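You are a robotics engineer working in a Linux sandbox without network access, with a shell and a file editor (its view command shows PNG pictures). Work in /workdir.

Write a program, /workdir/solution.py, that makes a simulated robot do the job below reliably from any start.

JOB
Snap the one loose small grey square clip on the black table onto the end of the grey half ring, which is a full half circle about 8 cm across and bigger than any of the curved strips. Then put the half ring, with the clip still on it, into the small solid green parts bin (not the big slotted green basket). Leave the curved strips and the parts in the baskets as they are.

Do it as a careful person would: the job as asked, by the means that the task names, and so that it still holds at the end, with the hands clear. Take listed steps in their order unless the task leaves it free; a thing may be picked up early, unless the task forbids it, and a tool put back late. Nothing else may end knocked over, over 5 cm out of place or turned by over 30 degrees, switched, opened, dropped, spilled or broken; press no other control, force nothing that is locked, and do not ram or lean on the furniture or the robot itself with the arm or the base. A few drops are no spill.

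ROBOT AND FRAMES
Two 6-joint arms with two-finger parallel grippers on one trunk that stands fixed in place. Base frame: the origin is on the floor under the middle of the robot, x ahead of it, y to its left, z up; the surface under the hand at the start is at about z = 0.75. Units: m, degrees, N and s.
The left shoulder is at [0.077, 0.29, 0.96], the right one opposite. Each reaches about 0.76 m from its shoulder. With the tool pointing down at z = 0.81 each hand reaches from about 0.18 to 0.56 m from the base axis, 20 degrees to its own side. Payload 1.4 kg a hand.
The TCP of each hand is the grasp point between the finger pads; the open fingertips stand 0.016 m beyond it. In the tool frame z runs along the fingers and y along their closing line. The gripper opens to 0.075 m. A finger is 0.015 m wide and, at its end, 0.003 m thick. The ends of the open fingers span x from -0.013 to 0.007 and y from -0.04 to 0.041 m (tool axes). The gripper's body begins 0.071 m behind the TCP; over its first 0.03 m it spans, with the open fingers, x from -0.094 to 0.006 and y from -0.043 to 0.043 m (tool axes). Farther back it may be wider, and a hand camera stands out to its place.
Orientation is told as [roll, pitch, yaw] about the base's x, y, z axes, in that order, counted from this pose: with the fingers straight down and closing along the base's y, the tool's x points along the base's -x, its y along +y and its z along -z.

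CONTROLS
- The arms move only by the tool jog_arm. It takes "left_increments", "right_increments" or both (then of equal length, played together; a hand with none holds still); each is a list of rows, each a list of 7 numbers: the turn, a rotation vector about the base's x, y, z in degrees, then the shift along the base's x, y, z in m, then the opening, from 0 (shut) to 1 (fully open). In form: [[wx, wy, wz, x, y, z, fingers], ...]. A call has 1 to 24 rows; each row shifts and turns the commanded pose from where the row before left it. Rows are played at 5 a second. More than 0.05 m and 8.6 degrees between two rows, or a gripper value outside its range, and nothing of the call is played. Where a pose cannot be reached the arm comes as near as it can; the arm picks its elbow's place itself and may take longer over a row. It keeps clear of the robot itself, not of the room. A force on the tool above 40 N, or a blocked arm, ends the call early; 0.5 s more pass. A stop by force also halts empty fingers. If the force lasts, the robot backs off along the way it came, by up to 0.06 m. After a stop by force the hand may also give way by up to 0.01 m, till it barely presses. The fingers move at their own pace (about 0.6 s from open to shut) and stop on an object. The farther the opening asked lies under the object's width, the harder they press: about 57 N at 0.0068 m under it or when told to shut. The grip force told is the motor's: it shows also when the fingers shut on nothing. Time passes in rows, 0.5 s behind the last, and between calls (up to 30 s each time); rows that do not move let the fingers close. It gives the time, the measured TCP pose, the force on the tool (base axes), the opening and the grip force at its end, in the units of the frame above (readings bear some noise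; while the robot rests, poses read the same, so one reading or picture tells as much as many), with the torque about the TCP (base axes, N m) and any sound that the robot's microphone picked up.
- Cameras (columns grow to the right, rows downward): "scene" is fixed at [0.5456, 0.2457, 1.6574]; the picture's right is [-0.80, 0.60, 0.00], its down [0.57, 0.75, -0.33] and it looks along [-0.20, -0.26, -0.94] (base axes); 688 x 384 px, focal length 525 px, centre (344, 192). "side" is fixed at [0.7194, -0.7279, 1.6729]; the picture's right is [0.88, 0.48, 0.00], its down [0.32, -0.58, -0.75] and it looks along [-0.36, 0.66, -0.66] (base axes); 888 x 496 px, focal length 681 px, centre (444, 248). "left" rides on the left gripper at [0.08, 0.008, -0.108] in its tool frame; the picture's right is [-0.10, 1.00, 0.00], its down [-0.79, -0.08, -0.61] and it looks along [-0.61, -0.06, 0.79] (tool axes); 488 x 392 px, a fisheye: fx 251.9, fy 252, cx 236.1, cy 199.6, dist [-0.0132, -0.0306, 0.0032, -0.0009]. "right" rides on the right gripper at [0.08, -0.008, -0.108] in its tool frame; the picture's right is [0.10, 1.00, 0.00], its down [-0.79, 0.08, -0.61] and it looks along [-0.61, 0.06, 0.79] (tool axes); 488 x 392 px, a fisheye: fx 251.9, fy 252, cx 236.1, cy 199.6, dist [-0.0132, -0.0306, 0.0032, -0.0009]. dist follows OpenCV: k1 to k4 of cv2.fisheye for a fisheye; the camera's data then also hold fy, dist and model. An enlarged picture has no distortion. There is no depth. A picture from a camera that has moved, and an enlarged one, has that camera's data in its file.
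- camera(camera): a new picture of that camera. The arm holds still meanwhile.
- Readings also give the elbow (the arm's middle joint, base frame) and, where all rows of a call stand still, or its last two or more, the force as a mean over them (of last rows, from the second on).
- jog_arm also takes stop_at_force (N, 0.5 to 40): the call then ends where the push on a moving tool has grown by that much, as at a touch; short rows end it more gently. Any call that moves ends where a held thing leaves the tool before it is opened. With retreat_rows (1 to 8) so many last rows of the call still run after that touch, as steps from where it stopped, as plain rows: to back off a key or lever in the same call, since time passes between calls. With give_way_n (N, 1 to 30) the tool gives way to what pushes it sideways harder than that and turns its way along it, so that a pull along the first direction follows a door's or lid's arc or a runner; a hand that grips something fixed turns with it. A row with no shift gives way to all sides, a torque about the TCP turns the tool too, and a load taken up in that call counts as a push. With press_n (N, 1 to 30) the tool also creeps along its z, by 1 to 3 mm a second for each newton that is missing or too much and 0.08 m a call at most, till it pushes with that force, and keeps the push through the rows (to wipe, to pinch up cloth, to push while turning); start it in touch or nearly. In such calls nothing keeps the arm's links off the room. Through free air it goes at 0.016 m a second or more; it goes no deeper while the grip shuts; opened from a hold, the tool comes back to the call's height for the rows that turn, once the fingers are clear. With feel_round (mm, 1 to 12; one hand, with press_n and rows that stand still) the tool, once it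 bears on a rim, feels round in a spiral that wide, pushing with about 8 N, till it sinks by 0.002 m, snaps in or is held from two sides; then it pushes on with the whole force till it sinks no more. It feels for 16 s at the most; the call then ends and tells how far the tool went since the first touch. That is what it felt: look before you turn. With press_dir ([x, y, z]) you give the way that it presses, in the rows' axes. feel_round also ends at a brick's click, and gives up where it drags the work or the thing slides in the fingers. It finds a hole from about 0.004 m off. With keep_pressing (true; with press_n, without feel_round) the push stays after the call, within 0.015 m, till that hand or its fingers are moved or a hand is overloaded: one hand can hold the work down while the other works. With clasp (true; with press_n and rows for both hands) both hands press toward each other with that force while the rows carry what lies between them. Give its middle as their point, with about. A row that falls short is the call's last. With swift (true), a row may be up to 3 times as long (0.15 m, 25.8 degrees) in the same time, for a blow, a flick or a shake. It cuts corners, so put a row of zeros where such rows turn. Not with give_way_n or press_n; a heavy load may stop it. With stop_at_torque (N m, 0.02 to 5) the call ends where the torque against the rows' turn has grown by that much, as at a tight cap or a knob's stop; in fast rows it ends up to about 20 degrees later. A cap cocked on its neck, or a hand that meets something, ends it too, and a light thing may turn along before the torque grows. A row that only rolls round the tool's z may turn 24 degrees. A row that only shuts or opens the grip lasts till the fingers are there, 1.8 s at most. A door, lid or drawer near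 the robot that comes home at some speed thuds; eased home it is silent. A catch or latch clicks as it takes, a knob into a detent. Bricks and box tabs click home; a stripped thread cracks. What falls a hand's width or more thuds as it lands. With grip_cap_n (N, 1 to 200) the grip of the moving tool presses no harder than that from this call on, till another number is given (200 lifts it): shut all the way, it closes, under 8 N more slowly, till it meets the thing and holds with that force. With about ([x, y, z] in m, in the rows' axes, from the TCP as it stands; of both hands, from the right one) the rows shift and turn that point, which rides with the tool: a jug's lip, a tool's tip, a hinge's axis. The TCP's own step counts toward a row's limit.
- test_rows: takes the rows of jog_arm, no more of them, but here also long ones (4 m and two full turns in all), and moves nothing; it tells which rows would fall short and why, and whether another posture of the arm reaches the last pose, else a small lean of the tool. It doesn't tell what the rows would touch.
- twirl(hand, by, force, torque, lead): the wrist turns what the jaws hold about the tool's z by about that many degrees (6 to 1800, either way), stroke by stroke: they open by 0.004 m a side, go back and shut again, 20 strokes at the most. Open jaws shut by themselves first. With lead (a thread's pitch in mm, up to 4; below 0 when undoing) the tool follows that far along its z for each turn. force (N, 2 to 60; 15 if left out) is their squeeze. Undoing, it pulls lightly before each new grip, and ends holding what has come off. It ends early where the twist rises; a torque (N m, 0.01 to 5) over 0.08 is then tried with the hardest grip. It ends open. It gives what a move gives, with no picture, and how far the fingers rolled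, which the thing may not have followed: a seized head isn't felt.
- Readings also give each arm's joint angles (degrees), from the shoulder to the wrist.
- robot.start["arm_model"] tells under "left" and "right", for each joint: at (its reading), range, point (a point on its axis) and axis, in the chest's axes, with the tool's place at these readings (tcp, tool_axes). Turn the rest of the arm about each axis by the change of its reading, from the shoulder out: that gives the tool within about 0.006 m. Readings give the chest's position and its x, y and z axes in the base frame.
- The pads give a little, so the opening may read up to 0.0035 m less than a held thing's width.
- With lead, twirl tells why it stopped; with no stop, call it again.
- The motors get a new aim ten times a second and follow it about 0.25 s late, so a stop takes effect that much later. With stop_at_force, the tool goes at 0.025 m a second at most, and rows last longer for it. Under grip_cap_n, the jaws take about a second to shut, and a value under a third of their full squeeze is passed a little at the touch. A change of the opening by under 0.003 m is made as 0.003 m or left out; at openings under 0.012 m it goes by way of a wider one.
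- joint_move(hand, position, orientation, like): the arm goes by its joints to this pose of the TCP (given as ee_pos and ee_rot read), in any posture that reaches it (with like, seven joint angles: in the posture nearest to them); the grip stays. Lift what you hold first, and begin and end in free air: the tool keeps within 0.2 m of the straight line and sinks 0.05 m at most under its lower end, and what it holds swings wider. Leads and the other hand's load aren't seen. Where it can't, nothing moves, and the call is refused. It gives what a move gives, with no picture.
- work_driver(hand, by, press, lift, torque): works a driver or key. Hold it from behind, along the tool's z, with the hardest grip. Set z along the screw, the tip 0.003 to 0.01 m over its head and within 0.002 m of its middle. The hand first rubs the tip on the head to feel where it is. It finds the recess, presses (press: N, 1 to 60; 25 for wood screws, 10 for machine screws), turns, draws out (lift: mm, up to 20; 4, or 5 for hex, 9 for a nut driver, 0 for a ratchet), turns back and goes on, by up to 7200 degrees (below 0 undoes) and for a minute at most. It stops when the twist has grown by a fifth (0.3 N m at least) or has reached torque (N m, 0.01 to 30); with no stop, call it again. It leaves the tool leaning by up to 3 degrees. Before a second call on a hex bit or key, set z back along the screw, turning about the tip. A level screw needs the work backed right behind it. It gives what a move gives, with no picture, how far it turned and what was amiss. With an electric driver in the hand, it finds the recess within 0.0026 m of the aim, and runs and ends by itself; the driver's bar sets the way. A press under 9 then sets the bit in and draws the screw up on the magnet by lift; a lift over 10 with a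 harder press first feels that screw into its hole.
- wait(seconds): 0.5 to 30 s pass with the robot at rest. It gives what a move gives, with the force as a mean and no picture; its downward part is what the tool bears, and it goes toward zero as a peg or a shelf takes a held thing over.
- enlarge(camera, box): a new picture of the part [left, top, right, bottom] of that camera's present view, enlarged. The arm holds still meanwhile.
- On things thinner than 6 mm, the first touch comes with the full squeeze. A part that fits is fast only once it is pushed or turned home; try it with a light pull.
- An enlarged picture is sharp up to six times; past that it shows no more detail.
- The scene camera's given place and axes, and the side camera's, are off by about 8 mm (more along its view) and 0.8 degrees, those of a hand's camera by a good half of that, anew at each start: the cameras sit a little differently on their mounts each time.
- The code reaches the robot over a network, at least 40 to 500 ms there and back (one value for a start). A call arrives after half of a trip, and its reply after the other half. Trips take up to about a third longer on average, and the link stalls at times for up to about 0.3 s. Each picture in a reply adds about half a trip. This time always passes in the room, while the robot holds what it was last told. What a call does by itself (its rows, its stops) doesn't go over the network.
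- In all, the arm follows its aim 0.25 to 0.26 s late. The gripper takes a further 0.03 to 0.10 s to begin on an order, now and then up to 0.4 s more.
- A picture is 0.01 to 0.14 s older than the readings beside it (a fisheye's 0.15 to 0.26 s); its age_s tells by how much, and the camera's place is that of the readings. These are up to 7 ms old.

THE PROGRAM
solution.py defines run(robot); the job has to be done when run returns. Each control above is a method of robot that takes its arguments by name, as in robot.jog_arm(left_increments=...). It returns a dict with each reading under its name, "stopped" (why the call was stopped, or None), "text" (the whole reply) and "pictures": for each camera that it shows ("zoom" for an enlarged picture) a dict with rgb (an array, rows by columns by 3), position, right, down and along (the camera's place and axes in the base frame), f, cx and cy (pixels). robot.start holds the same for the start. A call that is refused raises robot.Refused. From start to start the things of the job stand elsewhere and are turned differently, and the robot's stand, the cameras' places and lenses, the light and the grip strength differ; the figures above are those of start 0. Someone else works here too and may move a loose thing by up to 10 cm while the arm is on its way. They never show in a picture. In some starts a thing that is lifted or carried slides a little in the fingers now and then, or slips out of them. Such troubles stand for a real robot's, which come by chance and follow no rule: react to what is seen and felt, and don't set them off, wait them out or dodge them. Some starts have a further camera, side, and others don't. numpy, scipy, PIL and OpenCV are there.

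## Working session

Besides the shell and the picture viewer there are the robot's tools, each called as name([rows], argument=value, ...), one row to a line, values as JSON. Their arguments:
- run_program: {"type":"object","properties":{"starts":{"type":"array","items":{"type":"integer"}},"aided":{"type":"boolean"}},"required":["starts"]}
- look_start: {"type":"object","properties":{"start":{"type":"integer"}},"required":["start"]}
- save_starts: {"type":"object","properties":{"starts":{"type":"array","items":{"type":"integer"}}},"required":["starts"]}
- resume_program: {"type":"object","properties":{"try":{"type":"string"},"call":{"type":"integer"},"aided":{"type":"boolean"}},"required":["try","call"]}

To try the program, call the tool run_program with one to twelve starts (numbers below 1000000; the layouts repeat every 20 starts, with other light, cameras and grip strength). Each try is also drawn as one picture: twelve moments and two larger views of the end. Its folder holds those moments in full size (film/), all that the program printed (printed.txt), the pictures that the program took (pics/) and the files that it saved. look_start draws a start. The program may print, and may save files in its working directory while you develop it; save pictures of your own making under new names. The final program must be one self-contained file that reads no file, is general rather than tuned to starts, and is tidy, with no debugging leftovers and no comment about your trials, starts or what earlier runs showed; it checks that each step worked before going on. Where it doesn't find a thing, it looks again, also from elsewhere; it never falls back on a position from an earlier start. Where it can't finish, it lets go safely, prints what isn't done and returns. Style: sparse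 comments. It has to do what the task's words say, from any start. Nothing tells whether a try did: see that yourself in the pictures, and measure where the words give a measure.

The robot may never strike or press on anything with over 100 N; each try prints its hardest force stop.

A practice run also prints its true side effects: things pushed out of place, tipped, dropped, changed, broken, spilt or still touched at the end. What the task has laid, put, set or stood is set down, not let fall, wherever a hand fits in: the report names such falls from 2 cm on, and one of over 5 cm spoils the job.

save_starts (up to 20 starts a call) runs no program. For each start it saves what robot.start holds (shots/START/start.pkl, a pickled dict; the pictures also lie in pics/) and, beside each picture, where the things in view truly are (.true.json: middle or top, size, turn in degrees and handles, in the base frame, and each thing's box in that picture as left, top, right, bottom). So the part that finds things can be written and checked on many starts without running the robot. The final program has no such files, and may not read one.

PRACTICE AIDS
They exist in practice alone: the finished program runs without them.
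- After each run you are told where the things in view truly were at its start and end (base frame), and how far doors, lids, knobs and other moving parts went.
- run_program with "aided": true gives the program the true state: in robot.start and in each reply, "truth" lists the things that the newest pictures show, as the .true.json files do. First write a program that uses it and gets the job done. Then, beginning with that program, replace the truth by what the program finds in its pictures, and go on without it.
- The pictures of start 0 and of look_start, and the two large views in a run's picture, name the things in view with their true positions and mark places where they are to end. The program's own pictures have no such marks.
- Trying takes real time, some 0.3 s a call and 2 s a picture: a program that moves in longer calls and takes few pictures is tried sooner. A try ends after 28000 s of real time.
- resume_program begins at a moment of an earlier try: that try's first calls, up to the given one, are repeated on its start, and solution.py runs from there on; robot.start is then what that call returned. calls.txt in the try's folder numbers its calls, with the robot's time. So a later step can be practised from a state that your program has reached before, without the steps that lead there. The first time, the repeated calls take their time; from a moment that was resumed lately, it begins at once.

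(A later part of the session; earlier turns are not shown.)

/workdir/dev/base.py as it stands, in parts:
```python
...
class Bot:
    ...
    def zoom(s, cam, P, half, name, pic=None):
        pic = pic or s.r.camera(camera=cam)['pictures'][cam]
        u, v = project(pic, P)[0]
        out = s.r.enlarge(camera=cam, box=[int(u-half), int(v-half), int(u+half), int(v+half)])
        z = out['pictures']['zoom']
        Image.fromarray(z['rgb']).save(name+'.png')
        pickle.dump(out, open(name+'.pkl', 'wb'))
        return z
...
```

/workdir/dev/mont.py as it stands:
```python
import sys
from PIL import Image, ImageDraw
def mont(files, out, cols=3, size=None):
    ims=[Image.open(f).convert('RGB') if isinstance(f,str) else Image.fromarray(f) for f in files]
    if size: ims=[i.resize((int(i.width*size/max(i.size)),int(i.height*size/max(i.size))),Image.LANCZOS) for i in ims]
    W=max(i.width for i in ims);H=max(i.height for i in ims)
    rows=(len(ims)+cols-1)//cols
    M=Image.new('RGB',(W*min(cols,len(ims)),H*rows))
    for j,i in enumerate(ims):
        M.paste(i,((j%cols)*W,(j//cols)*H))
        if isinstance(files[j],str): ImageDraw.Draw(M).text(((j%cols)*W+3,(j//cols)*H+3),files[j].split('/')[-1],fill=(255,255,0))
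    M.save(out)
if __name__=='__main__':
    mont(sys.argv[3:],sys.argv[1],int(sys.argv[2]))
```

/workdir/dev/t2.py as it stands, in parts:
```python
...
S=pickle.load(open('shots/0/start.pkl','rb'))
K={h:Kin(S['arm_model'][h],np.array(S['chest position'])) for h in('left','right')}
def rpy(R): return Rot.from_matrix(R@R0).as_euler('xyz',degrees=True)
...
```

```bash
cd /workdir; cat > dev/vis.py <<'EOF'
import numpy as np, cv2, itertools
from scipy.spatial.transform import Rotation as Rot

def rv(w): return cv2.Rodrigues(np.asarray(w, float))[0]
def T_(R=np.eye(3), p=(0, 0, 0)):
    T = np.eye(4); T[:3, :3] = R; T[:3, 3] = p; return T
def inv(T): return T_(T[:3, :3].T, -T[:3, :3].T @ T[:3, 3])
def app(T, P): return np.asarray(P) @ T[:3, :3].T + T[:3, 3]
def expo(d): return T_(rv(d[3:]), d[:3])
def ortho(A):
    u, _, v = np.linalg.svd(A); return u @ v

class View:
    def __init__(s, pic):
        s.rgb = pic['rgb']; s.f = pic['f']; s.c = np.array([pic['cx'], pic['cy']])
        s.T = T_(ortho(np.stack([pic['right'], pic['down'], pic['along']], 1)), pic['position'])
        s.img = cv2.GaussianBlur(s.rgb.astype(np.float32), (0, 0), 0.8)
    def proj(s, P): return s.c + s.f*P[..., :2]/P[..., 2:]

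def box(x, y, z):
    b = np.array([x, y, z], float)*1e-3
    return T_(p=b.mean(1)), np.abs(b[:, 1]-b[:, 0])/2

class Model:
    def __init__(s, boxes):
        s.Ti = np.array([inv(T) for T, h in boxes]); s.h = np.array([h for T, h in boxes]); s.boxes = boxes
    def local(s, P): return np.einsum('bij,nj->bni', s.Ti[:, :3, :3], P) + s.Ti[:, None, :3, 3]
    def inside(s, P): return (np.abs(s.local(P)) < s.h[:, None]).all(2).any(0)
    def hides(s, P, eye):
        a = s.local(P); d = s.local(eye[None]) - a
        d = np.where(np.abs(d) < 1e-12, 1e-12, d); h = s.h[:, None] - 1e-5
        t1, t2 = (-h-a)/d, (h-a)/d
        lo, hi = np.minimum(t1, t2).max(2), np.maximum(t1, t2).min(2)
        return ((lo < hi) & (hi > 1e-4)).any(0)

CLIP = dict(L=7, W=7, H=2, rail=5.75, con0=5.2, con1=6.5, wall1=4.6, wall0=3.75, wallL=6.15, h=1.5, ph=0.9, pL=5.85, sL=4.8, s0=1.2, s1=2.0, b0=-2.3, b1=2.3, e0=-5.0, e1=-5.85)
def clip_boxes(L, W, H, rail, con0, con1, wall1, wall0, wallL, h, ph, pL, sL, s0, s1, b0, b1, e0, e1):
    B = [box((b0, b1), (-wall1, wall1), (-h, -ph)), box((e1, e0), (-wall1, wall1), (-h, h)), box((-pL, pL), (-s0, s0), (ph, h))]
    for s in (1, -1):
        B += [box((-L, L), (s*rail, s*W), (-H, H)), box((-wallL, wallL), (s*wall0, s*wall1), (-h, h)),
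              box((-pL, pL), (s*s1, s*wall1), (ph, h)), box((s*sL, s*pL), (-wall1, wall1), (ph, h))]
        B += [box((e*con0, e*con1), (s*wall1, s*W), (-h, h)) for e in (1, -1)]
    return B
def clip_model(par, idx=None, ds=4e-4):
    m = Model(clip_boxes(**par)); P, D, I = [], [], []
    def pt(b, a, s1, s2, t):
        T, h = m.boxes[b]; q = np.zeros(3); q[a] = t; q[(a+1) % 3] = s1; q[(a+2) % 3] = s2
        return T[:3, 3]+q*h
    if idx is None:
        for b, (T, h) in enumerate(m.boxes):
            for a in range(3):
                n = max(1, int(2*h[a]/ds))
                for s1, s2 in itertools.product((1, -1), repeat=2):
                    I += [(b, a, s1, s2, t) for t in (np.arange(n)+.5)/n*2-1]
        P = np.array([pt(*i) for i in I]); A = np.array([i[1] for i in I]); E = np.eye(3)
        cnt = sum(m.inside(P+3e-5*(u*E[(A+1) % 3]+v*E[(A+2) % 3])).astype(int) for u in (1, -1) for v in (1, -1))
        idx = [i for i, c in zip(I, cnt) if c % 2]
    m.idx = idx; m.P = np.array([pt(*i) for i in idx]); m.D = np.eye(3)[[i[1] for i in idx]]
    return m

# ring frame: origin at the tip of the straight end, x along the strip away from the tip, the arc bends toward -z
RING = dict(L=14.0, R=33.0, ang=180.0, w=3.5, t=0.75)
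def ring_line(s, L, R, **k):
    a = np.maximum(s-L, 0)/R
    P = np.stack([np.minimum(s, L)+R*np.sin(a), 0*s, -R*(1-np.cos(a))], -1)
    return P*1e-3, np.stack([np.cos(a), 0*a, -np.sin(a)], -1), np.stack([np.sin(a), 0*a, np.cos(a)], -1)
def ring_model(par, idx=None):
    L, R, w, t = par['L'], par['R'], par['w']*1e-3, par['t']*1e-3
    tot = L+R*np.radians(par['ang']); Y = np.array([0, 1., 0])
    knots = np.r_[0, np.linspace(L, tot, 25)]; K = ring_line(knots, **par)[0]; B = []
    for a, b in zip(K[:-1], K[1:]):
        d = (b-a)/np.linalg.norm(b-a)
        B.append((T_(np.stack([d, Y, np.cross(d, Y)], 1), (a+b)/2), np.array([np.linalg.norm(b-a)/2, w, t-1e-4])))
    m = Model(B); P, D, S = [], [], []
    s = np.r_[(np.arange(30)+.5)/30*L, L+(np.arange(110)+.5)/110*(tot-L)]
    C, Tn, N = ring_line(s, **par)
    for u in (1, -1):
        for v in (1, -1): P.append(C+u*w*Y+v*t*N); D.append(Tn); S.append(s)
    for e in (0., tot):
        c, tn, n = ring_line(np.array(e), **par)
        for u in (1, -1):
            k = np.linspace(-.85, .85, 14)[:, None]; P.append(c+u*t*n+k*w*Y); D.append(np.tile(Y, (14, 1))); S.append(np.full(14, e))
            k = np.linspace(-.5, .5, 4)[:, None]; P.append(c+k*t*n+u*w*Y); D.append(np.tile(n, (4, 1))); S.append(np.full(4, e))
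    m.P, m.D, m.S = np.vstack(P), np.vstack(D), np.concatenate(S); m.idx = None
    return m

def outline(view, m, T, hidden=None):
    """T: model in camera"""
    ok = ~m.hides(m.P, inv(T)[:3, 3])
    P = app(T, m.P); uv = view.proj(P); d = view.proj(P+1e-4*m.D @ T[:3, :3].T)-uv
    ln = np.linalg.norm(d, axis=1); H, W = view.rgb.shape[:2]
    ok &= (ln > 0.25e-4*view.f/P[:, 2]) & (uv > 3).all(1) & (uv < [W-4, H-4]).all(1)
    if hidden is not None: ok &= ~hidden(P)
    i = np.flatnonzero(ok); d = d[i]/ln[i, None]
    return i, P[i], uv[i], np.stack([-d[:, 1], d[:, 0]], 1)

def edges(view, uv, n, reach):
    k = np.arange(-reach-1.5, reach+1.6, 0.5); tg = np.stack([n[:, 1], -n[:, 0]], 1); prof = 0
    for o in (-1.2, 0, 1.2):
        q = (uv[:, None]+k[None, :, None]*n[:, None]+o*tg[:, None]-0.5).astype(np.float32)
        prof = prof+cv2.remap(view.img, q[..., 0], q[..., 1], cv2.INTER_CUBIC, borderMode=cv2.BORDER_REPLICATE)/3
    g = np.linalg.norm(prof[:, 2:]-prof[:, :-2], axis=2); k = k[2:-2]
    a, b, c = g[:, :-2], g[:, 1:-1], g[:, 2:]
    sc = np.where((b >= a) & (b > c), b/(b+8), 0)*np.exp(-0.5*(k/(0.7*reach))**2)
    j = sc.argmax(1); r = np.arange(len(j)); a, b, c = a[r, j], b[r, j], c[r, j]
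    off = k[j]+0.5*np.clip(0.5*(a-c)/np.minimum(a-2*b+c, -1e-6), -.5, .5)
    return off, np.where(sc[r, j] > 0, b**2/(b**2+36), 0)

def jac(view, P, n):
    """d(normal shift)/d(point in camera)"""
    return view.f/P[:, 2:]*np.c_[n, -(n*P[:, :2]).sum(1)/P[:, 2]]

def refine(view, m, T, reaches=(8, 6, 4, 3, 2, 2), hidden=None):
    for reach in reaches:
        i, P, uv, n = outline(view, m, T, hidden); off, w0 = edges(view, uv, n, reach)
        g = jac(view, P, n) @ T[:3, :3]; J = np.c_[g, np.cross(m.P[i], g)]; d = np.zeros(6)
        for it in range(4):
            w = w0/(1+((off-J @ d)/(0.25*reach))**2)
            d = np.linalg.solve(J.T @ (J*w[:, None])+np.diag([1e5]*3+[1e2]*3), J.T @ (w*off))
        T = T @ expo(d)
    r = off-J @ d
    return T, float((w0*np.exp(-0.5*(r/0.7)**2)).mean())

def draw(view, items, scale=3, crop=None):
    uvs = [outline(view, m, T)[2] for m, T in items]
    al = np.vstack(uvs); H, W = view.rgb.shape[:2]
    x0, y0, x1, y1 = crop or (max(0, int(al[:, 0].min())-20), max(0, int(al[:, 1].min())-20), min(W, int(al[:, 0].max())+20), min(H, int(al[:, 1].max())+20))
    im = cv2.resize(view.rgb[y0:y1, x0:x1], None, fx=scale, fy=scale, interpolation=cv2.INTER_CUBIC)
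    for uv, col in zip(uvs, [(255, 0, 0), (0, 255, 0), (0, 100, 255), (255, 0, 255)]):
        for u, v in uv: cv2.circle(im, (int(((u-x0)*scale-.5)*16), int(((v-y0)*scale-.5)*16)), 16, col, -1, cv2.LINE_AA, 4)
    return im
EOF
cat > dev/t3.py <<'EOF'
import sys; sys.path.insert(0,'dev')
from vis import *
import pickle
from mont import mont
np.set_printoptions(precision=4, suppress=True, linewidth=170)
def load(f): return View(pickle.load(open(f,'rb'))['pictures']['zoom'])
def pnp(v,P,uv):
    K=np.array([[v.f,0,v.c[0]],[0,v.f,v.c[1]],[0,0,1]])
    ok,r,t=cv2.solvePnP(np.array(P)*1e-3,np.array(uv,float),K,None,flags=cv2.SOLVEPNP_SQPNP)
    return T_(rv(r[:,0]),t[:,0])
V=[];Ts=[]
def add(f,P,uv,o):
    v=load('runs/'+f+'.pkl'); V.append(v); Ts.append(pnp(v,P,np.array(uv)/4+o))
top=[[7,7,2],[7,-7,2],[-7,-7,2],[-7,7,2]]
add('002_start0/r_clip0',top+[[7,7,-2],[7,-7,-2]],[[118,178],[637,233],[590,660],[95,607],[130,100],[642,155]],[75,130])
add('002_start0/r_clip1',top+[[7,7,-2],[-7,7,-2]],np.array([[1280,115],[1477,552],[1035,712],[818,290],[1290,48],[835,218]])-[760,0],[125,90])
add('002_start0/r_clip2',top+[[7,-7,-2],[-7,-7,-2]],np.array([[55,1240],[330,885],[718,1130],[438,1467],[328,812],[710,1058]])-[0,760],[75,175])
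bot=[[7,-7,-2],[7,7,-2],[-7,7,-2],[-7,-7,-2]]
add('005_start0/v0',bot+[[7,-7,2]],[[115,42],[605,78],[600,668],[140,660],[85,62]],[175,110])
add('005_start0/v1',bot+[[7,-7,2],[7,7,2]],np.array([[862,183],[1330,135],[1318,578],[868,630],[822,135],[1283,88]])-[720,0],[135,75])
add('005_start0/v3',bot+[[7,-7,2],[7,7,2]],np.array([[187,1007],[622,868],[555,1285],[163,1424],[105,900],[540,758]])-[0,720],[90,80])
add('005_start0/v6',[[7,7,-2],[7,7,2],[7,-7,2],[7,-7,-2],[-7,7,2]],np.array([[1907,830],[1760,834],[1768,1337],[1911,1334],[1700,915]])-[1440,720],[215,160])
par=dict(CLIP); keys=[k for k in par if k!='W']
for it,reach in enumerate((4,4,3,3,2,2,2,1.5,1.5,1.5)):
    m=clip_model(par)
    dP=[(clip_model({**par,k:par[k]+1e-3},m.idx).P-m.P)/1e-3 for k in keys]
    n=len(keys)+6*len(V); H=np.eye(n)*1e-3; H[:len(keys),:len(keys)]+=np.eye(len(keys))*50; b=np.zeros(n); sc=[]
    for j,v in enumerate(V):
        Ts[j],s=refine(v,m,Ts[j],(reach,reach)); sc.append(s); T=Ts[j]
        i,P,uv,nn=outline(v,m,T); off,w=edges(v,uv,nn,reach); w=w/(1+(off/(0.3*reach))**2)
        g=jac(v,P,nn)@T[:3,:3]; J=np.zeros((len(i),n))
        for k in range(len(keys)): J[:,k]=(g*dP[k][i]).sum(1)
        J[:,len(keys)+6*j:len(keys)+6*j+6]=np.c_[g,np.cross(m.P[i],g)]
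        H+=J.T@(J*w[:,None]); b+=J.T@(w*off)
    d=np.linalg.solve(H,b)
    for k,key in enumerate(keys): par[key]+=d[k]
    for j in range(len(V)): Ts[j]=Ts[j]@expo(d[len(keys)+6*j:len(keys)+6*j+6])
    print(np.round(sc,2))
print({k:round(float(x),3) for k,x in par.items()})
for v,T in zip(V[:3],Ts): W=v.T@T; print(W[:3,3],Rot.from_matrix(W[:3,:3]).as_euler('xyz',degrees=True))
mont([draw(v,[(m,T)],3) for v,T in zip(V,Ts)],'/tmp/a.png',3)
EOF
python3 dev/t3.py
```

```text
[0.57 0.57 0.61 0.37 0.46 0.43 0.45]
[0.79 0.74 0.73 0.54 0.54 0.54 0.44]
[0.82 0.8  0.78 0.61 0.59 0.62 0.49]
[0.85 0.81 0.79 0.62 0.62 0.68 0.55]
[0.86 0.81 0.79 0.64 0.64 0.7  0.56]
[0.86 0.8  0.79 0.64 0.64 0.71 0.56]
[0.86 0.8  0.79 0.64 0.64 0.71 0.56]
[0.86 0.8  0.79 0.64 0.64 0.71 0.55]
[0.86 0.8  0.79 0.64 0.64 0.71 0.55]
[0.86 0.8  0.79 0.64 0.64 0.72 0.57]
{'L': 6.801, 'W': 7.0, 'H': 2.173, 'rail': 5.648, 'con0': 5.269, 'con1': 6.514, 'wall1': 4.496, 'wall0': 3.731, 'wallL': 6.206, 'h': 1.626, 'ph': 0.912, 'pL': 6.027, 'sL': 4.78, 's0': 1.204, 's1': 2.078, 'b0': -2.192, 'b1': 2.744, 'e0': -5.283, 'e1': -6.064}
[ 0.3721 -0.1795  0.7556] [  0.2999  -4.5815 178.7878]
[ 0.3749 -0.1799  0.7547] [  0.337   -4.5471 179.0579]
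[ 0.37   -0.176   0.7538] [  0.465   -4.4851 178.7757]
```

View /tmp/a.png

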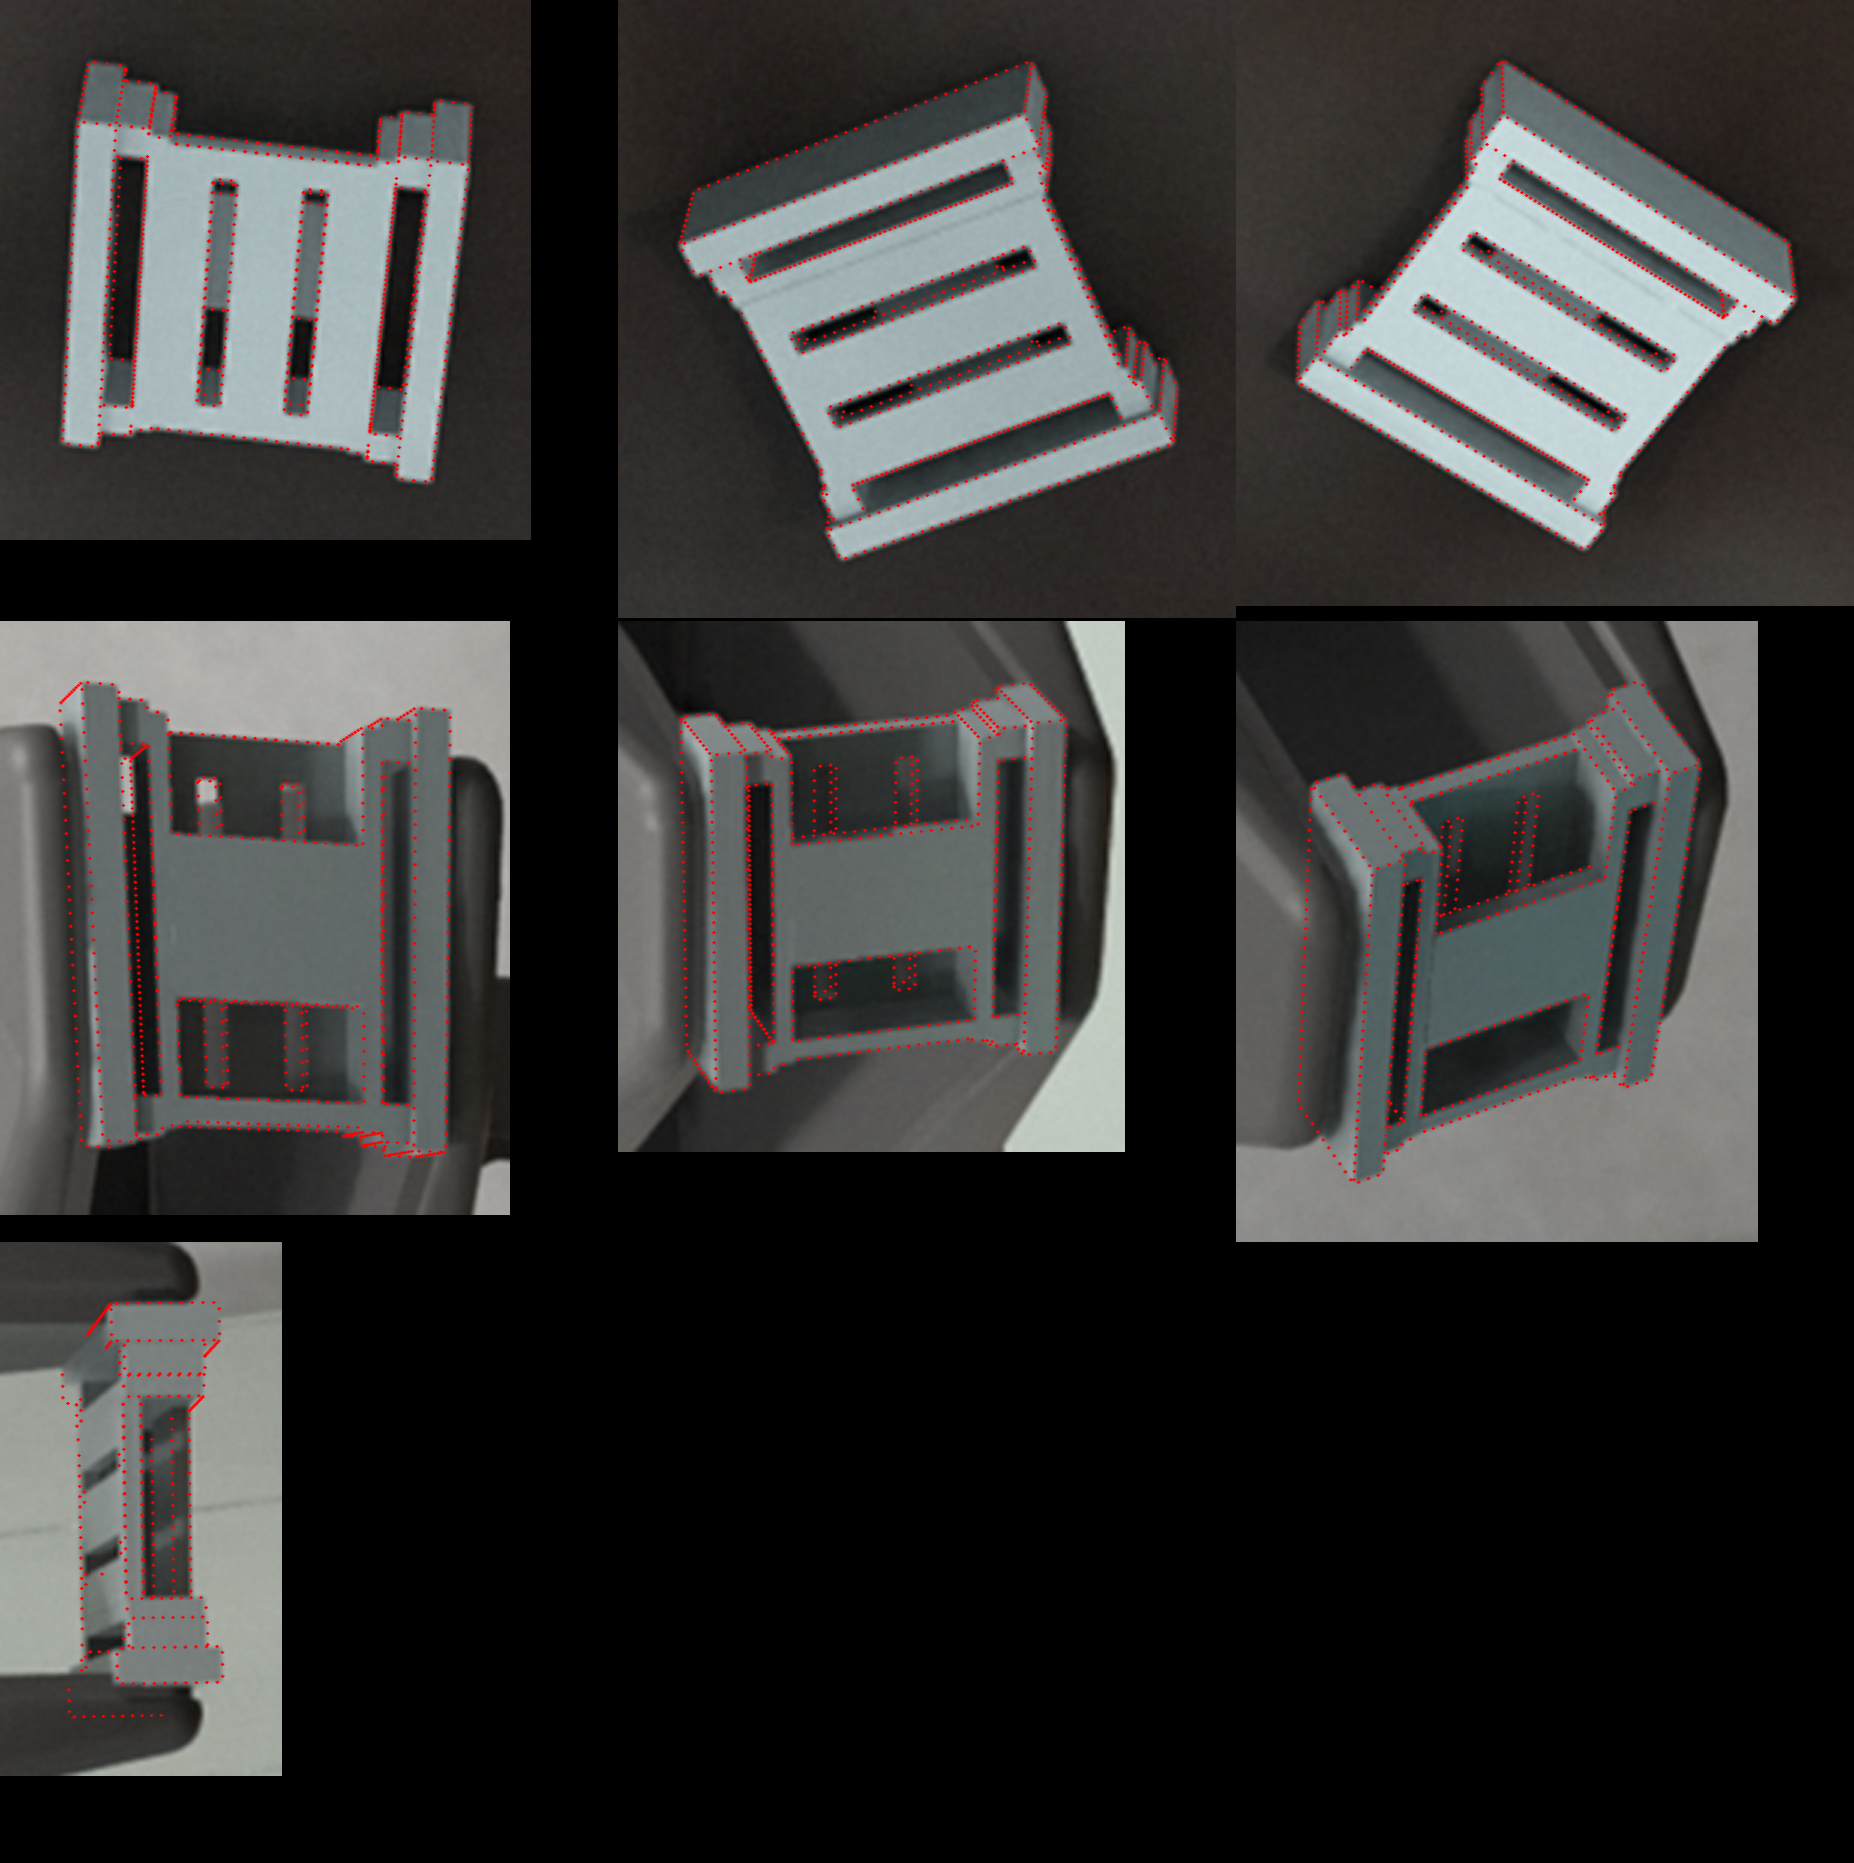

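```bash
cd /workdir; sed -i "s/^CLIP = .*/CLIP = {'L': 6.801, 'W': 7.0, 'H': 2.173, 'rail': 5.648, 'con0': 5.269, 'con1': 6.514, 'wall1': 4.496, 'wall0': 3.731, 'wallL': 6.206, 'h': 1.626, 'ph': 0.912, 'pL': 6.027, 'sL': 4.78, 's0': 1.204, 's1': 2.078, 'b0': -2.192, 'b1': 2.744, 'e0': -5.283, 'e1': -6.064}/" dev/vis.py; cat > dev/t4.py <<'EOF'
import sys; sys.path.insert(0,'dev')
from vis import *
import pickle
from mont import mont
from scipy.optimize import least_squares
from scipy.spatial import cKDTree
np.set_printoptions(precision=4, suppress=True, linewidth=170)
def load(f): return View(pickle.load(open('runs/002_start0/'+f+'.pkl','rb'))['pictures']['zoom'])
def lift(v,uv,z):
    r=np.c_[(np.array(uv,float)-v.c)/v.f,np.ones(len(uv))]@v.T[:3,:3].T
    return v.T[:3,3]+r*((z-v.T[2,3])/r[:,2:])
data=[('r_ring0',[(114,157),(160,158),(276,265),(170,358)]),('r_ring1',[(352,154),(351,205),(240,309),(122,220)]),('r_ring2',[(92,306),(112,265),(268,270),(283,362)]),('scene_ring',[(366,94),(389,119),(370,235),(253,221)]),('side_ring',[(333,227),(351,197),(500,150),(574,275)])]
par=dict(RING); par['ang']=165
V=[];Ts=[]
for f,uv in data:
    v=load(f); P=lift(v,uv,0.759); print(f,P[[0,3]].ravel(),np.linalg.norm(P[0]-P[3]))
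    x=P[1]-P[0]; x/=np.linalg.norm(x); Y=np.array([0,0,1.]); 
    T=inv(v.T)@T_(np.stack([x,Y,np.cross(x,Y)],1),P[0]-Y*0.0035)
    V.append(v);Ts.append(T)
keys=[k for k in par if k!='w']+['w']
for it,reach in enumerate((20,16,12,8,6,4,4,3,3,2,2,2,1.5,1.5,1.5)):
    m=ring_model(par)
    dP=[(ring_model({**par,k:par[k]+1e-3}).P-m.P)/1e-3 for k in keys]
    n=len(keys)+6*len(V); H=np.eye(n)*1e-3; H[:len(keys),:len(keys)]+=np.diag([5,1e6,1,1e5 if reach>3 else 10,1e5 if reach>3 else 10]); b=np.zeros(n); sc=[]
    for j,v in enumerate(V):
        T=Ts[j]
        i,P,uv,nn=outline(v,m,T); off,w=edges(v,uv,nn,reach); sc.append((w*np.exp(-off**2)).mean()); w=w/(1+(off/(0.3*reach))**2)
        g=jac(v,P,nn)@T[:3,:3]; J=np.zeros((len(i),n))
        for k in range(len(keys)): J[:,k]=(g*dP[k][i]).sum(1)
        s=slice(len(keys)+6*j,len(keys)+6*j+6)
        J[:,s]=np.c_[g,np.cross(m.P[i],g)]
        H+=J.T@(J*w[:,None]); b+=J.T@(w*off); H[s,s]+=np.diag([1e5]*3+[1e2]*3)*reach
    d=np.linalg.solve(H,b)
    for k,key in enumerate(keys): par[key]+=d[k]
    for j in range(len(V)): Ts[j]=Ts[j]@expo(d[len(keys)+6*j:len(keys)+6*j+6])
    print(np.round(sc,2),{k:round(float(x),3) for k,x in par.items()})
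for v,T in zip(V,Ts): W=v.T@T; print(W[:3,3],W[:3,0],W[:3,1])
print(m.P.min(0),m.P.max(0))
mont([draw(v,[(m,T)],3) for v,T in zip(V,Ts)],'/tmp/a.png',2)
EOF
python3 dev/t4.py
```

```text
r_ring0 [ 0.3688 -0.0629  0.759   0.4316 -0.0476  0.759 ] 0.06466744509670196
r_ring1 [ 0.3701 -0.0607  0.759   0.4352 -0.0477  0.759 ] 0.06642590457683978
r_ring2 [ 0.3652 -0.0619  0.759   0.4287 -0.0437  0.759 ] 0.06599812892568926
scene_ring [ 0.3735 -0.0519  0.759   0.4374 -0.0366  0.759 ] 0.06572222029832271
side_ring [ 0.3717 -0.035   0.759   0.4385 -0.0185  0.759 ] 0.06883013188474804
[0.22 0.18 0.2  0.05 0.17] {'L': 13.356, 'R': 33.0, 'ang': 165.683, 'w': 3.5, 't': 0.748}
[0.35 0.18 0.36 0.17 0.23] {'L': 13.487, 'R': 33.0, 'ang': 165.333, 'w': 3.5, 't': 0.748}
[0.35 0.2  0.35 0.21 0.22] {'L': 14.072, 'R': 33.0, 'ang': 165.703, 'w': 3.5, 't': 0.75}
[0.36 0.23 0.36 0.23 0.23] {'L': 14.462, 'R': 33.0, 'ang': 166.148, 'w': 3.5, 't': 0.751}
[0.36 0.25 0.36 0.24 0.24] {'L': 14.686, 'R': 33.0, 'ang': 166.536, 'w': 3.5, 't': 0.753}
[0.37 0.27 0.37 0.26 0.24] {'L': 14.803, 'R': 33.0, 'ang': 166.581, 'w': 3.5, 't': 0.754}
[0.38 0.28 0.41 0.26 0.25] {'L': 14.88, 'R': 33.0, 'ang': 166.877, 'w': 3.5, 't': 0.755}
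[0.38 0.29 0.41 0.27 0.25] {'L': 14.947, 'R': 33.0, 'ang': 167.073, 'w': 3.436, 't': 0.775}
[0.39 0.31 0.42 0.26 0.24] {'L': 15.006, 'R': 33.0, 'ang': 167.231, 'w': 3.405, 't': 0.784}
[0.39 0.31 0.42 0.27 0.24] {'L': 15.079, 'R': 33.0, 'ang': 167.27, 'w': 3.382, 't': 0.785}
[0.39 0.32 0.42 0.27 0.24] {'L': 15.117, 'R': 33.0, 'ang': 167.236, 'w': 3.362, 't': 0.787}
[0.39 0.32 0.42 0.27 0.24] {'L': 15.142, 'R': 33.0, 'ang': 167.229, 'w': 3.343, 't': 0.788}
[0.39 0.32 0.42 0.27 0.24] {'L': 15.171, 'R': 33.0, 'ang': 167.229, 'w': 3.322, 't': 0.788}
[0.39 0.32 0.42 0.27 0.24] {'L': 15.19, 'R': 33.0, 'ang': 167.234, 'w': 3.307, 't': 0.789}
[0.39 0.32 0.42 0.27 0.24] {'L': 15.195, 'R': 33.0, 'ang': 167.243, 'w': 3.296, 't': 0.79}
[ 0.3698 -0.0638  0.7509] [-0.042   0.999   0.0136] [ 0.0952 -0.0095  0.9954]
[ 0.3709 -0.0621  0.7604] [-0.0467  0.9972 -0.0591] [0.1202 0.0643 0.9907]
[ 0.3653 -0.0626  0.7548] [-0.0254  0.9971  0.0719] [-0.0389 -0.0729  0.9966]
[ 0.37   -0.0564  0.7423] [-0.0238  0.9961  0.0854] [-0.0135 -0.0857  0.9962]
[ 0.3716 -0.0342  0.7547] [-0.0503  0.9986 -0.0135] [-0.0197  0.0125  0.9997]
[ 0.     -0.0033 -0.066 ] [0.049  0.0033 0.0008]
```

View /tmp/a.png

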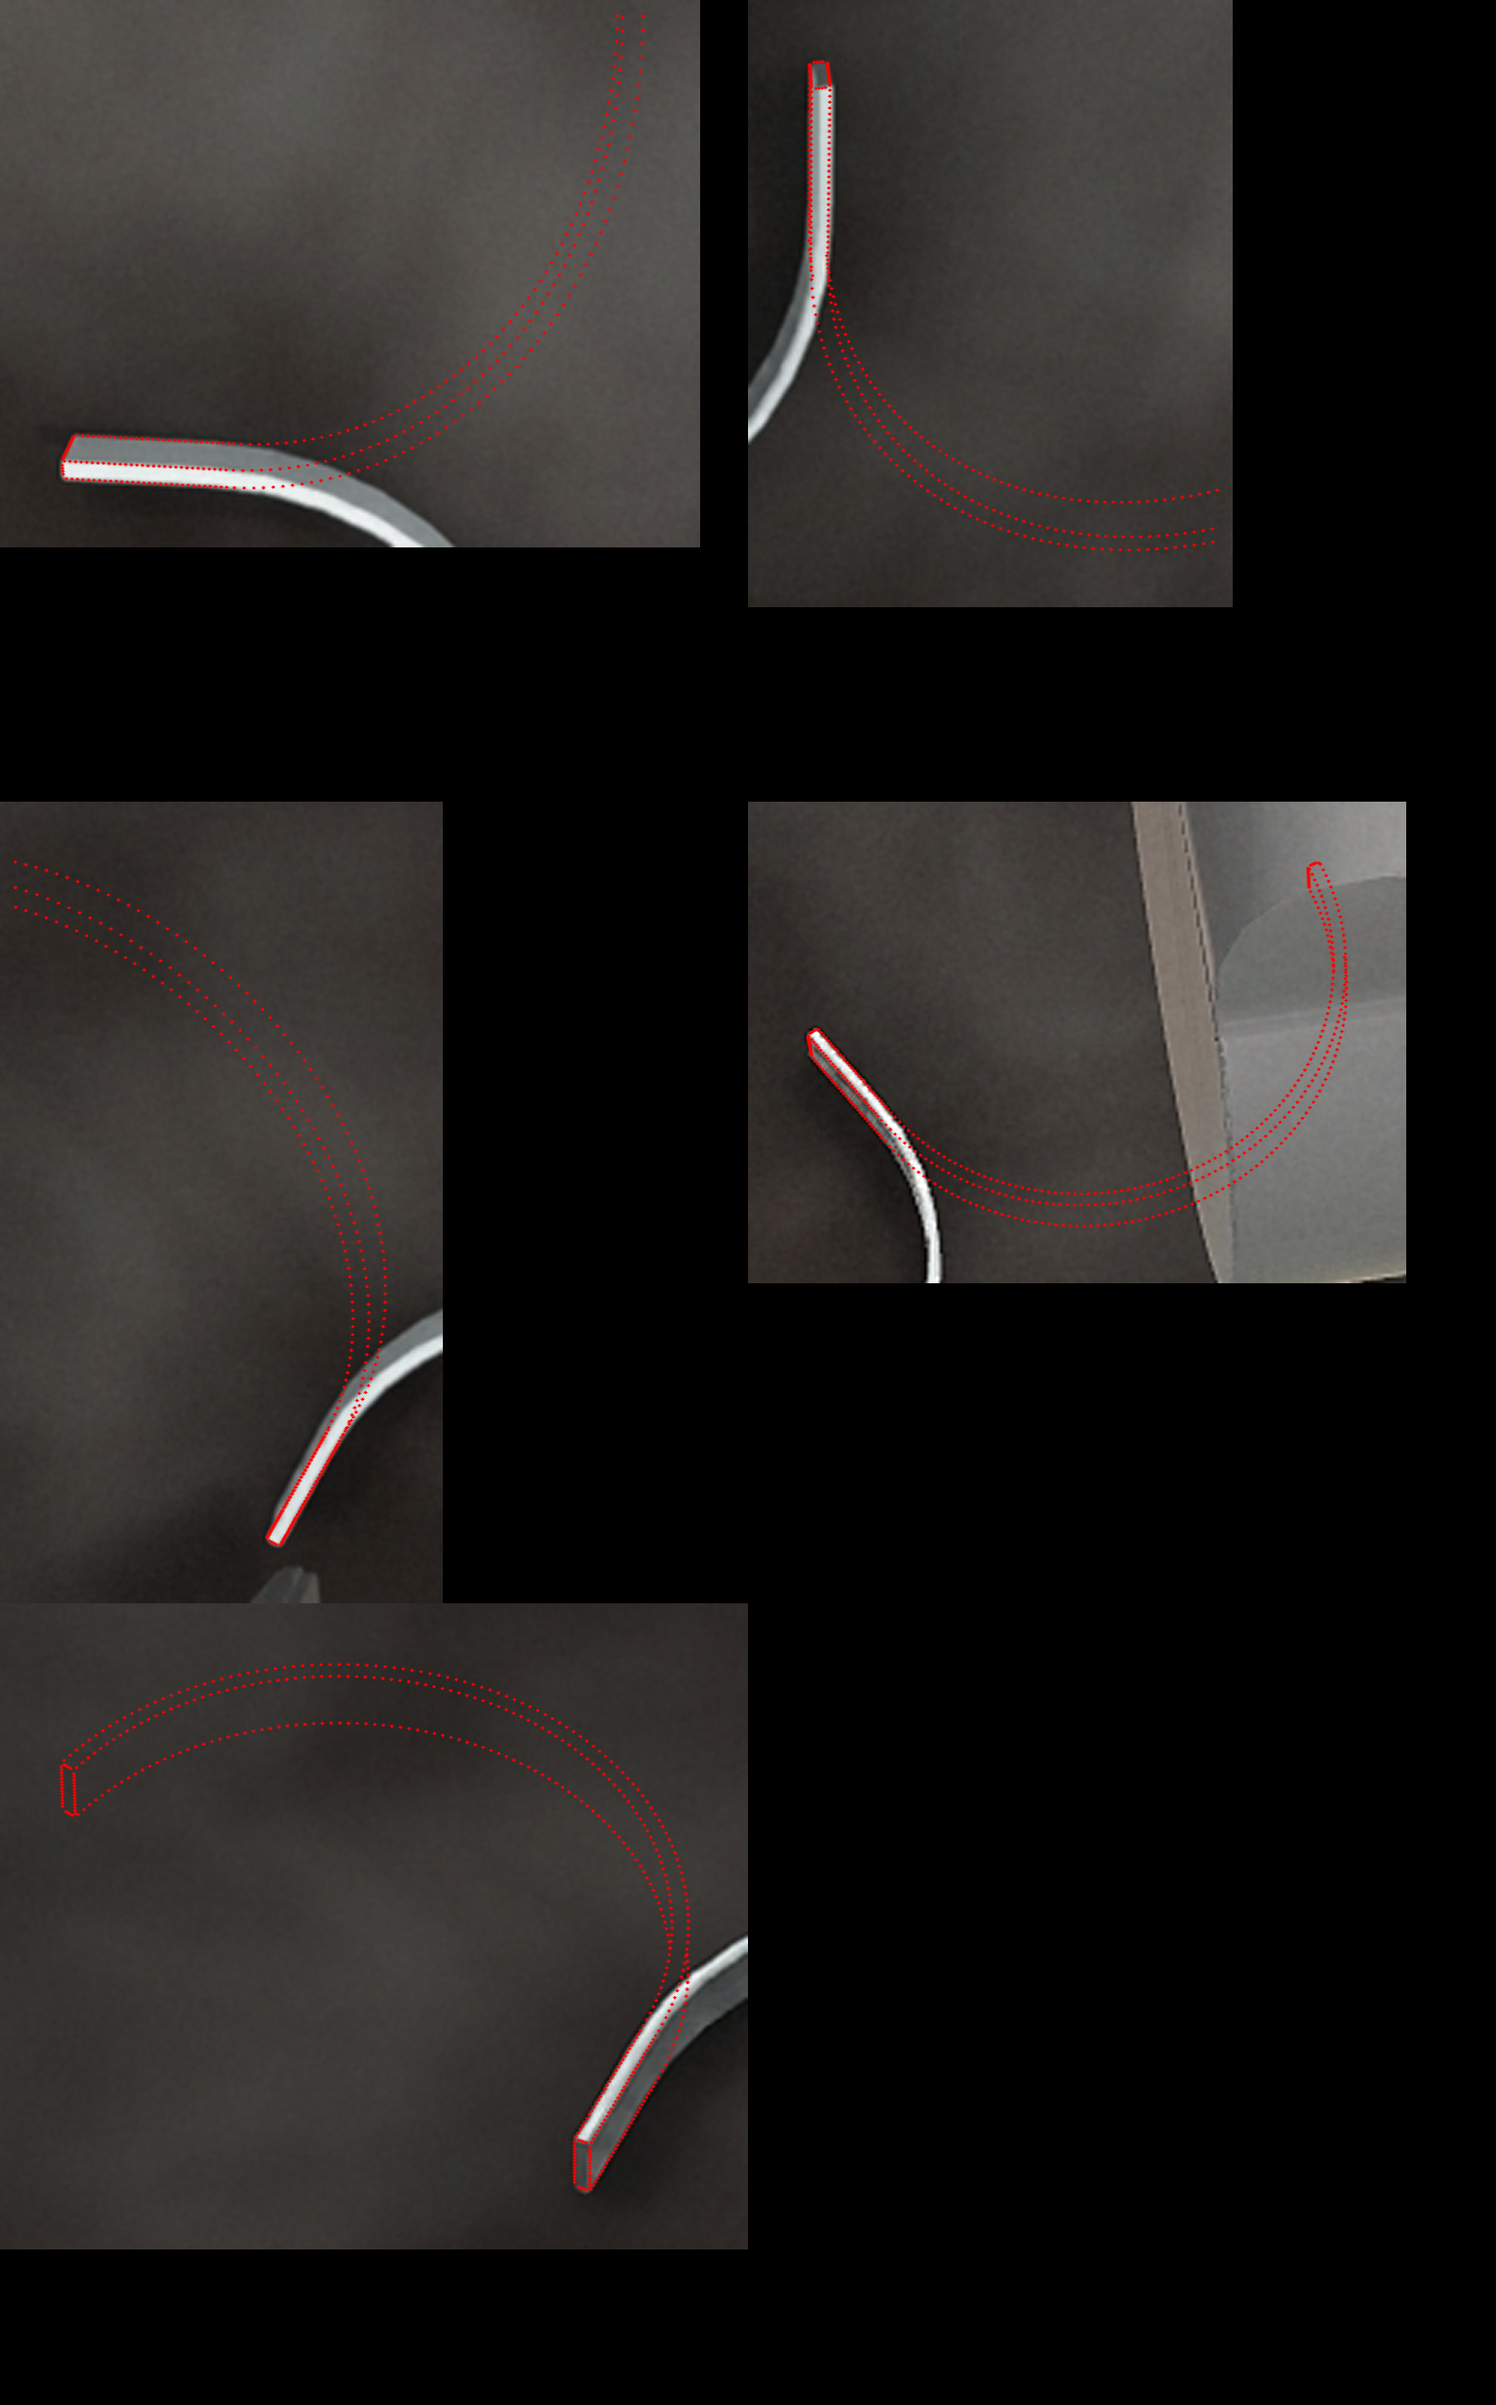

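```bash
cd /workdir; sed -i 's/Y=np.array(\[0,0,1.\]); /Y=np.array([0,0,-1.]);/; s/P\[0\]-Y\*0.0035/P[0]+Y*0.0035/; s/par\[.ang.\]=165/par["ang"]=160; par["R"]=33.3/; s/draw(v,\[(m,T)\],3)/draw(v,[(m,T)],2)/; s#/tmp/a.png.,2#/tmp/a.png'"'"',3#' dev/t4.py; python3 dev/t4.py | tail -12
```

```text
[0.65 0.6  0.56 0.68 0.92] {'L': 12.162, 'R': 33.3, 'ang': 153.042, 'w': 3.472, 't': 0.682}
[0.66 0.6  0.58 0.67 0.92] {'L': 12.143, 'R': 33.3, 'ang': 153.018, 'w': 3.473, 't': 0.682}
[0.66 0.6  0.57 0.68 0.91] {'L': 12.139, 'R': 33.3, 'ang': 152.975, 'w': 3.472, 't': 0.684}
[0.66 0.6  0.58 0.69 0.91] {'L': 12.124, 'R': 33.3, 'ang': 152.955, 'w': 3.472, 't': 0.686}
[0.66 0.6  0.58 0.68 0.91] {'L': 12.111, 'R': 33.3, 'ang': 152.926, 'w': 3.471, 't': 0.687}
[0.66 0.61 0.58 0.68 0.91] {'L': 12.094, 'R': 33.3, 'ang': 152.899, 'w': 3.473, 't': 0.688}
[ 0.3677 -0.0624  0.7586] [-0.0455  0.999   0.0006] [-0.0552 -0.002  -0.9985]
[ 0.3681 -0.0577  0.7432] [0.0191 0.869  0.4944] [ 0.0145  0.4942 -0.8692]
[ 0.3656 -0.063   0.7493] [-0.0129  0.9945 -0.1041] [ 0.0767 -0.1028 -0.9917]
[ 0.3677 -0.0611  0.7301] [-0.0825  0.9808 -0.1765] [ 0.0309 -0.1745 -0.9842]
[ 0.3783 -0.0477  0.7722] [-0.0446  0.9985  0.0316] [-0.0002  0.0316 -0.9995]
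[ 0.     -0.0035 -0.0636] [0.0461 0.0035 0.0007]
```

View /tmp/a.png

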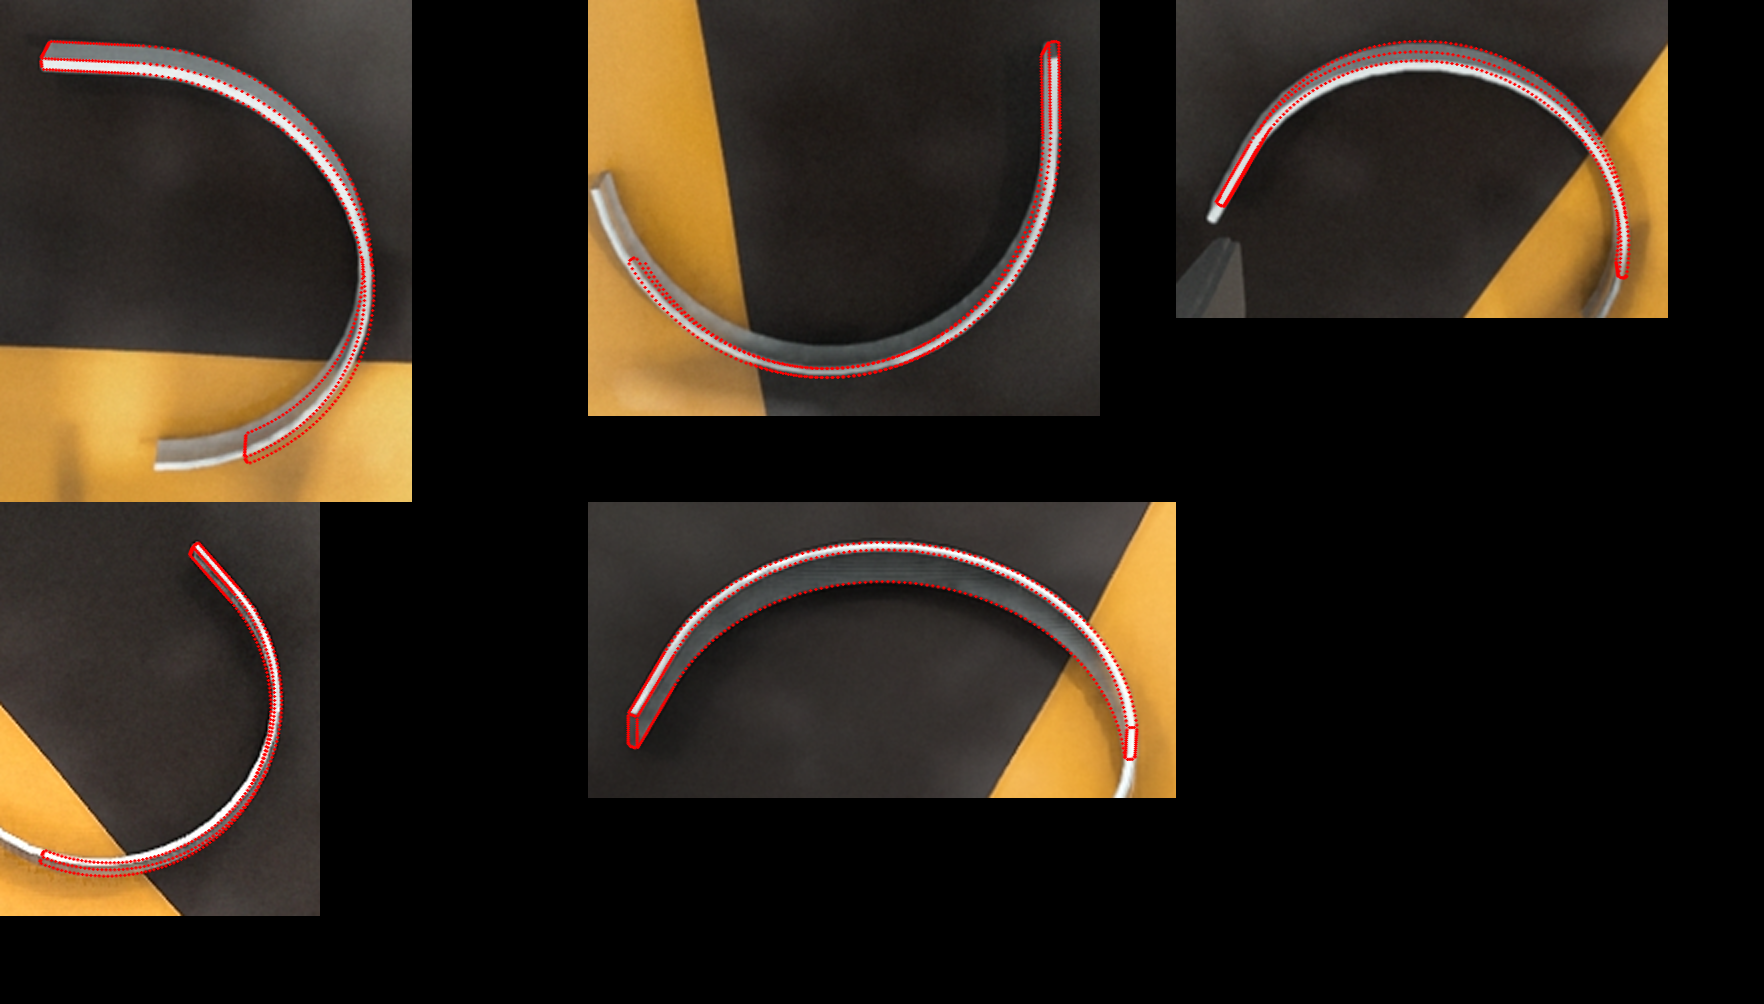

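```bash
cd /workdir; python3 - <<'EOF'
s=open('dev/t4.py').read()
s=s.replace('par["ang"]=160; par["R"]=33.3','par["ang"]=180; par["R"]=32.5; par["L"]=13')
s=s.replace("    V.append(v);Ts.append(T)","""    ring=ring_line(np.linspace(0,13+32.5*np.pi,600),**par)[0]+[0,-0.0035,0]
    def res(d):
        q=v.proj(app(T@expo(d),ring)); u=np.array(uv,float)
        return np.r_[q[0]-u[0],q[-1]-u[3],cKDTree(q).query(u[1:3])[0],d[3:]*20,d[:3]*30]
    T=T@expo(least_squares(res,np.zeros(6),x_scale=[1e-3]*3+[1e-2]*3,diff_step=None).x)
    V.append(v);Ts.append(T)""")
s=s.replace("(20,16,12,8,6,4,4,3,3,2,2,2,1.5,1.5,1.5)","(4,4,4,3,3,3,3,3,3,2,2,2,2,2,2,1.5,1.5,1.5)").replace("[5,1e6,1,","[5,1e6,1,")
open('dev/t4.py','w').write(s)
EOF
python3 dev/t4.py | tail -10
```

```text
[0.93 0.86 0.47 0.91 0.91] {'L': 12.419, 'R': 32.5, 'ang': 179.9, 'w': 3.362, 't': 0.694}
[0.93 0.86 0.48 0.91 0.91] {'L': 12.411, 'R': 32.5, 'ang': 179.947, 'w': 3.361, 't': 0.695}
[0.93 0.86 0.49 0.91 0.91] {'L': 12.397, 'R': 32.5, 'ang': 179.986, 'w': 3.362, 't': 0.695}
[0.93 0.86 0.51 0.91 0.91] {'L': 12.386, 'R': 32.5, 'ang': 180.018, 'w': 3.364, 't': 0.695}
[ 0.3671 -0.062   0.7609] [-0.0334  0.9992 -0.0214] [-0.0738 -0.0238 -0.997 ]
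[ 0.3705 -0.0619  0.7596] [-0.0309  0.9994 -0.0186] [-0.0685 -0.0206 -0.9974]
[ 0.3654 -0.0613  0.7508] [-0.0357  0.992   0.121 ] [-0.0093  0.1207 -0.9926]
[ 0.3738 -0.0499  0.7621] [-0.0477  0.9989  0.001 ] [ 0.0017  0.001  -1.    ]
[ 0.3847 -0.0605  0.789 ] [-0.0514  0.9986  0.013 ] [ 0.0045  0.0132 -0.9999]
[ 0.     -0.0034 -0.0657] [0.0456 0.0034 0.0007]
```

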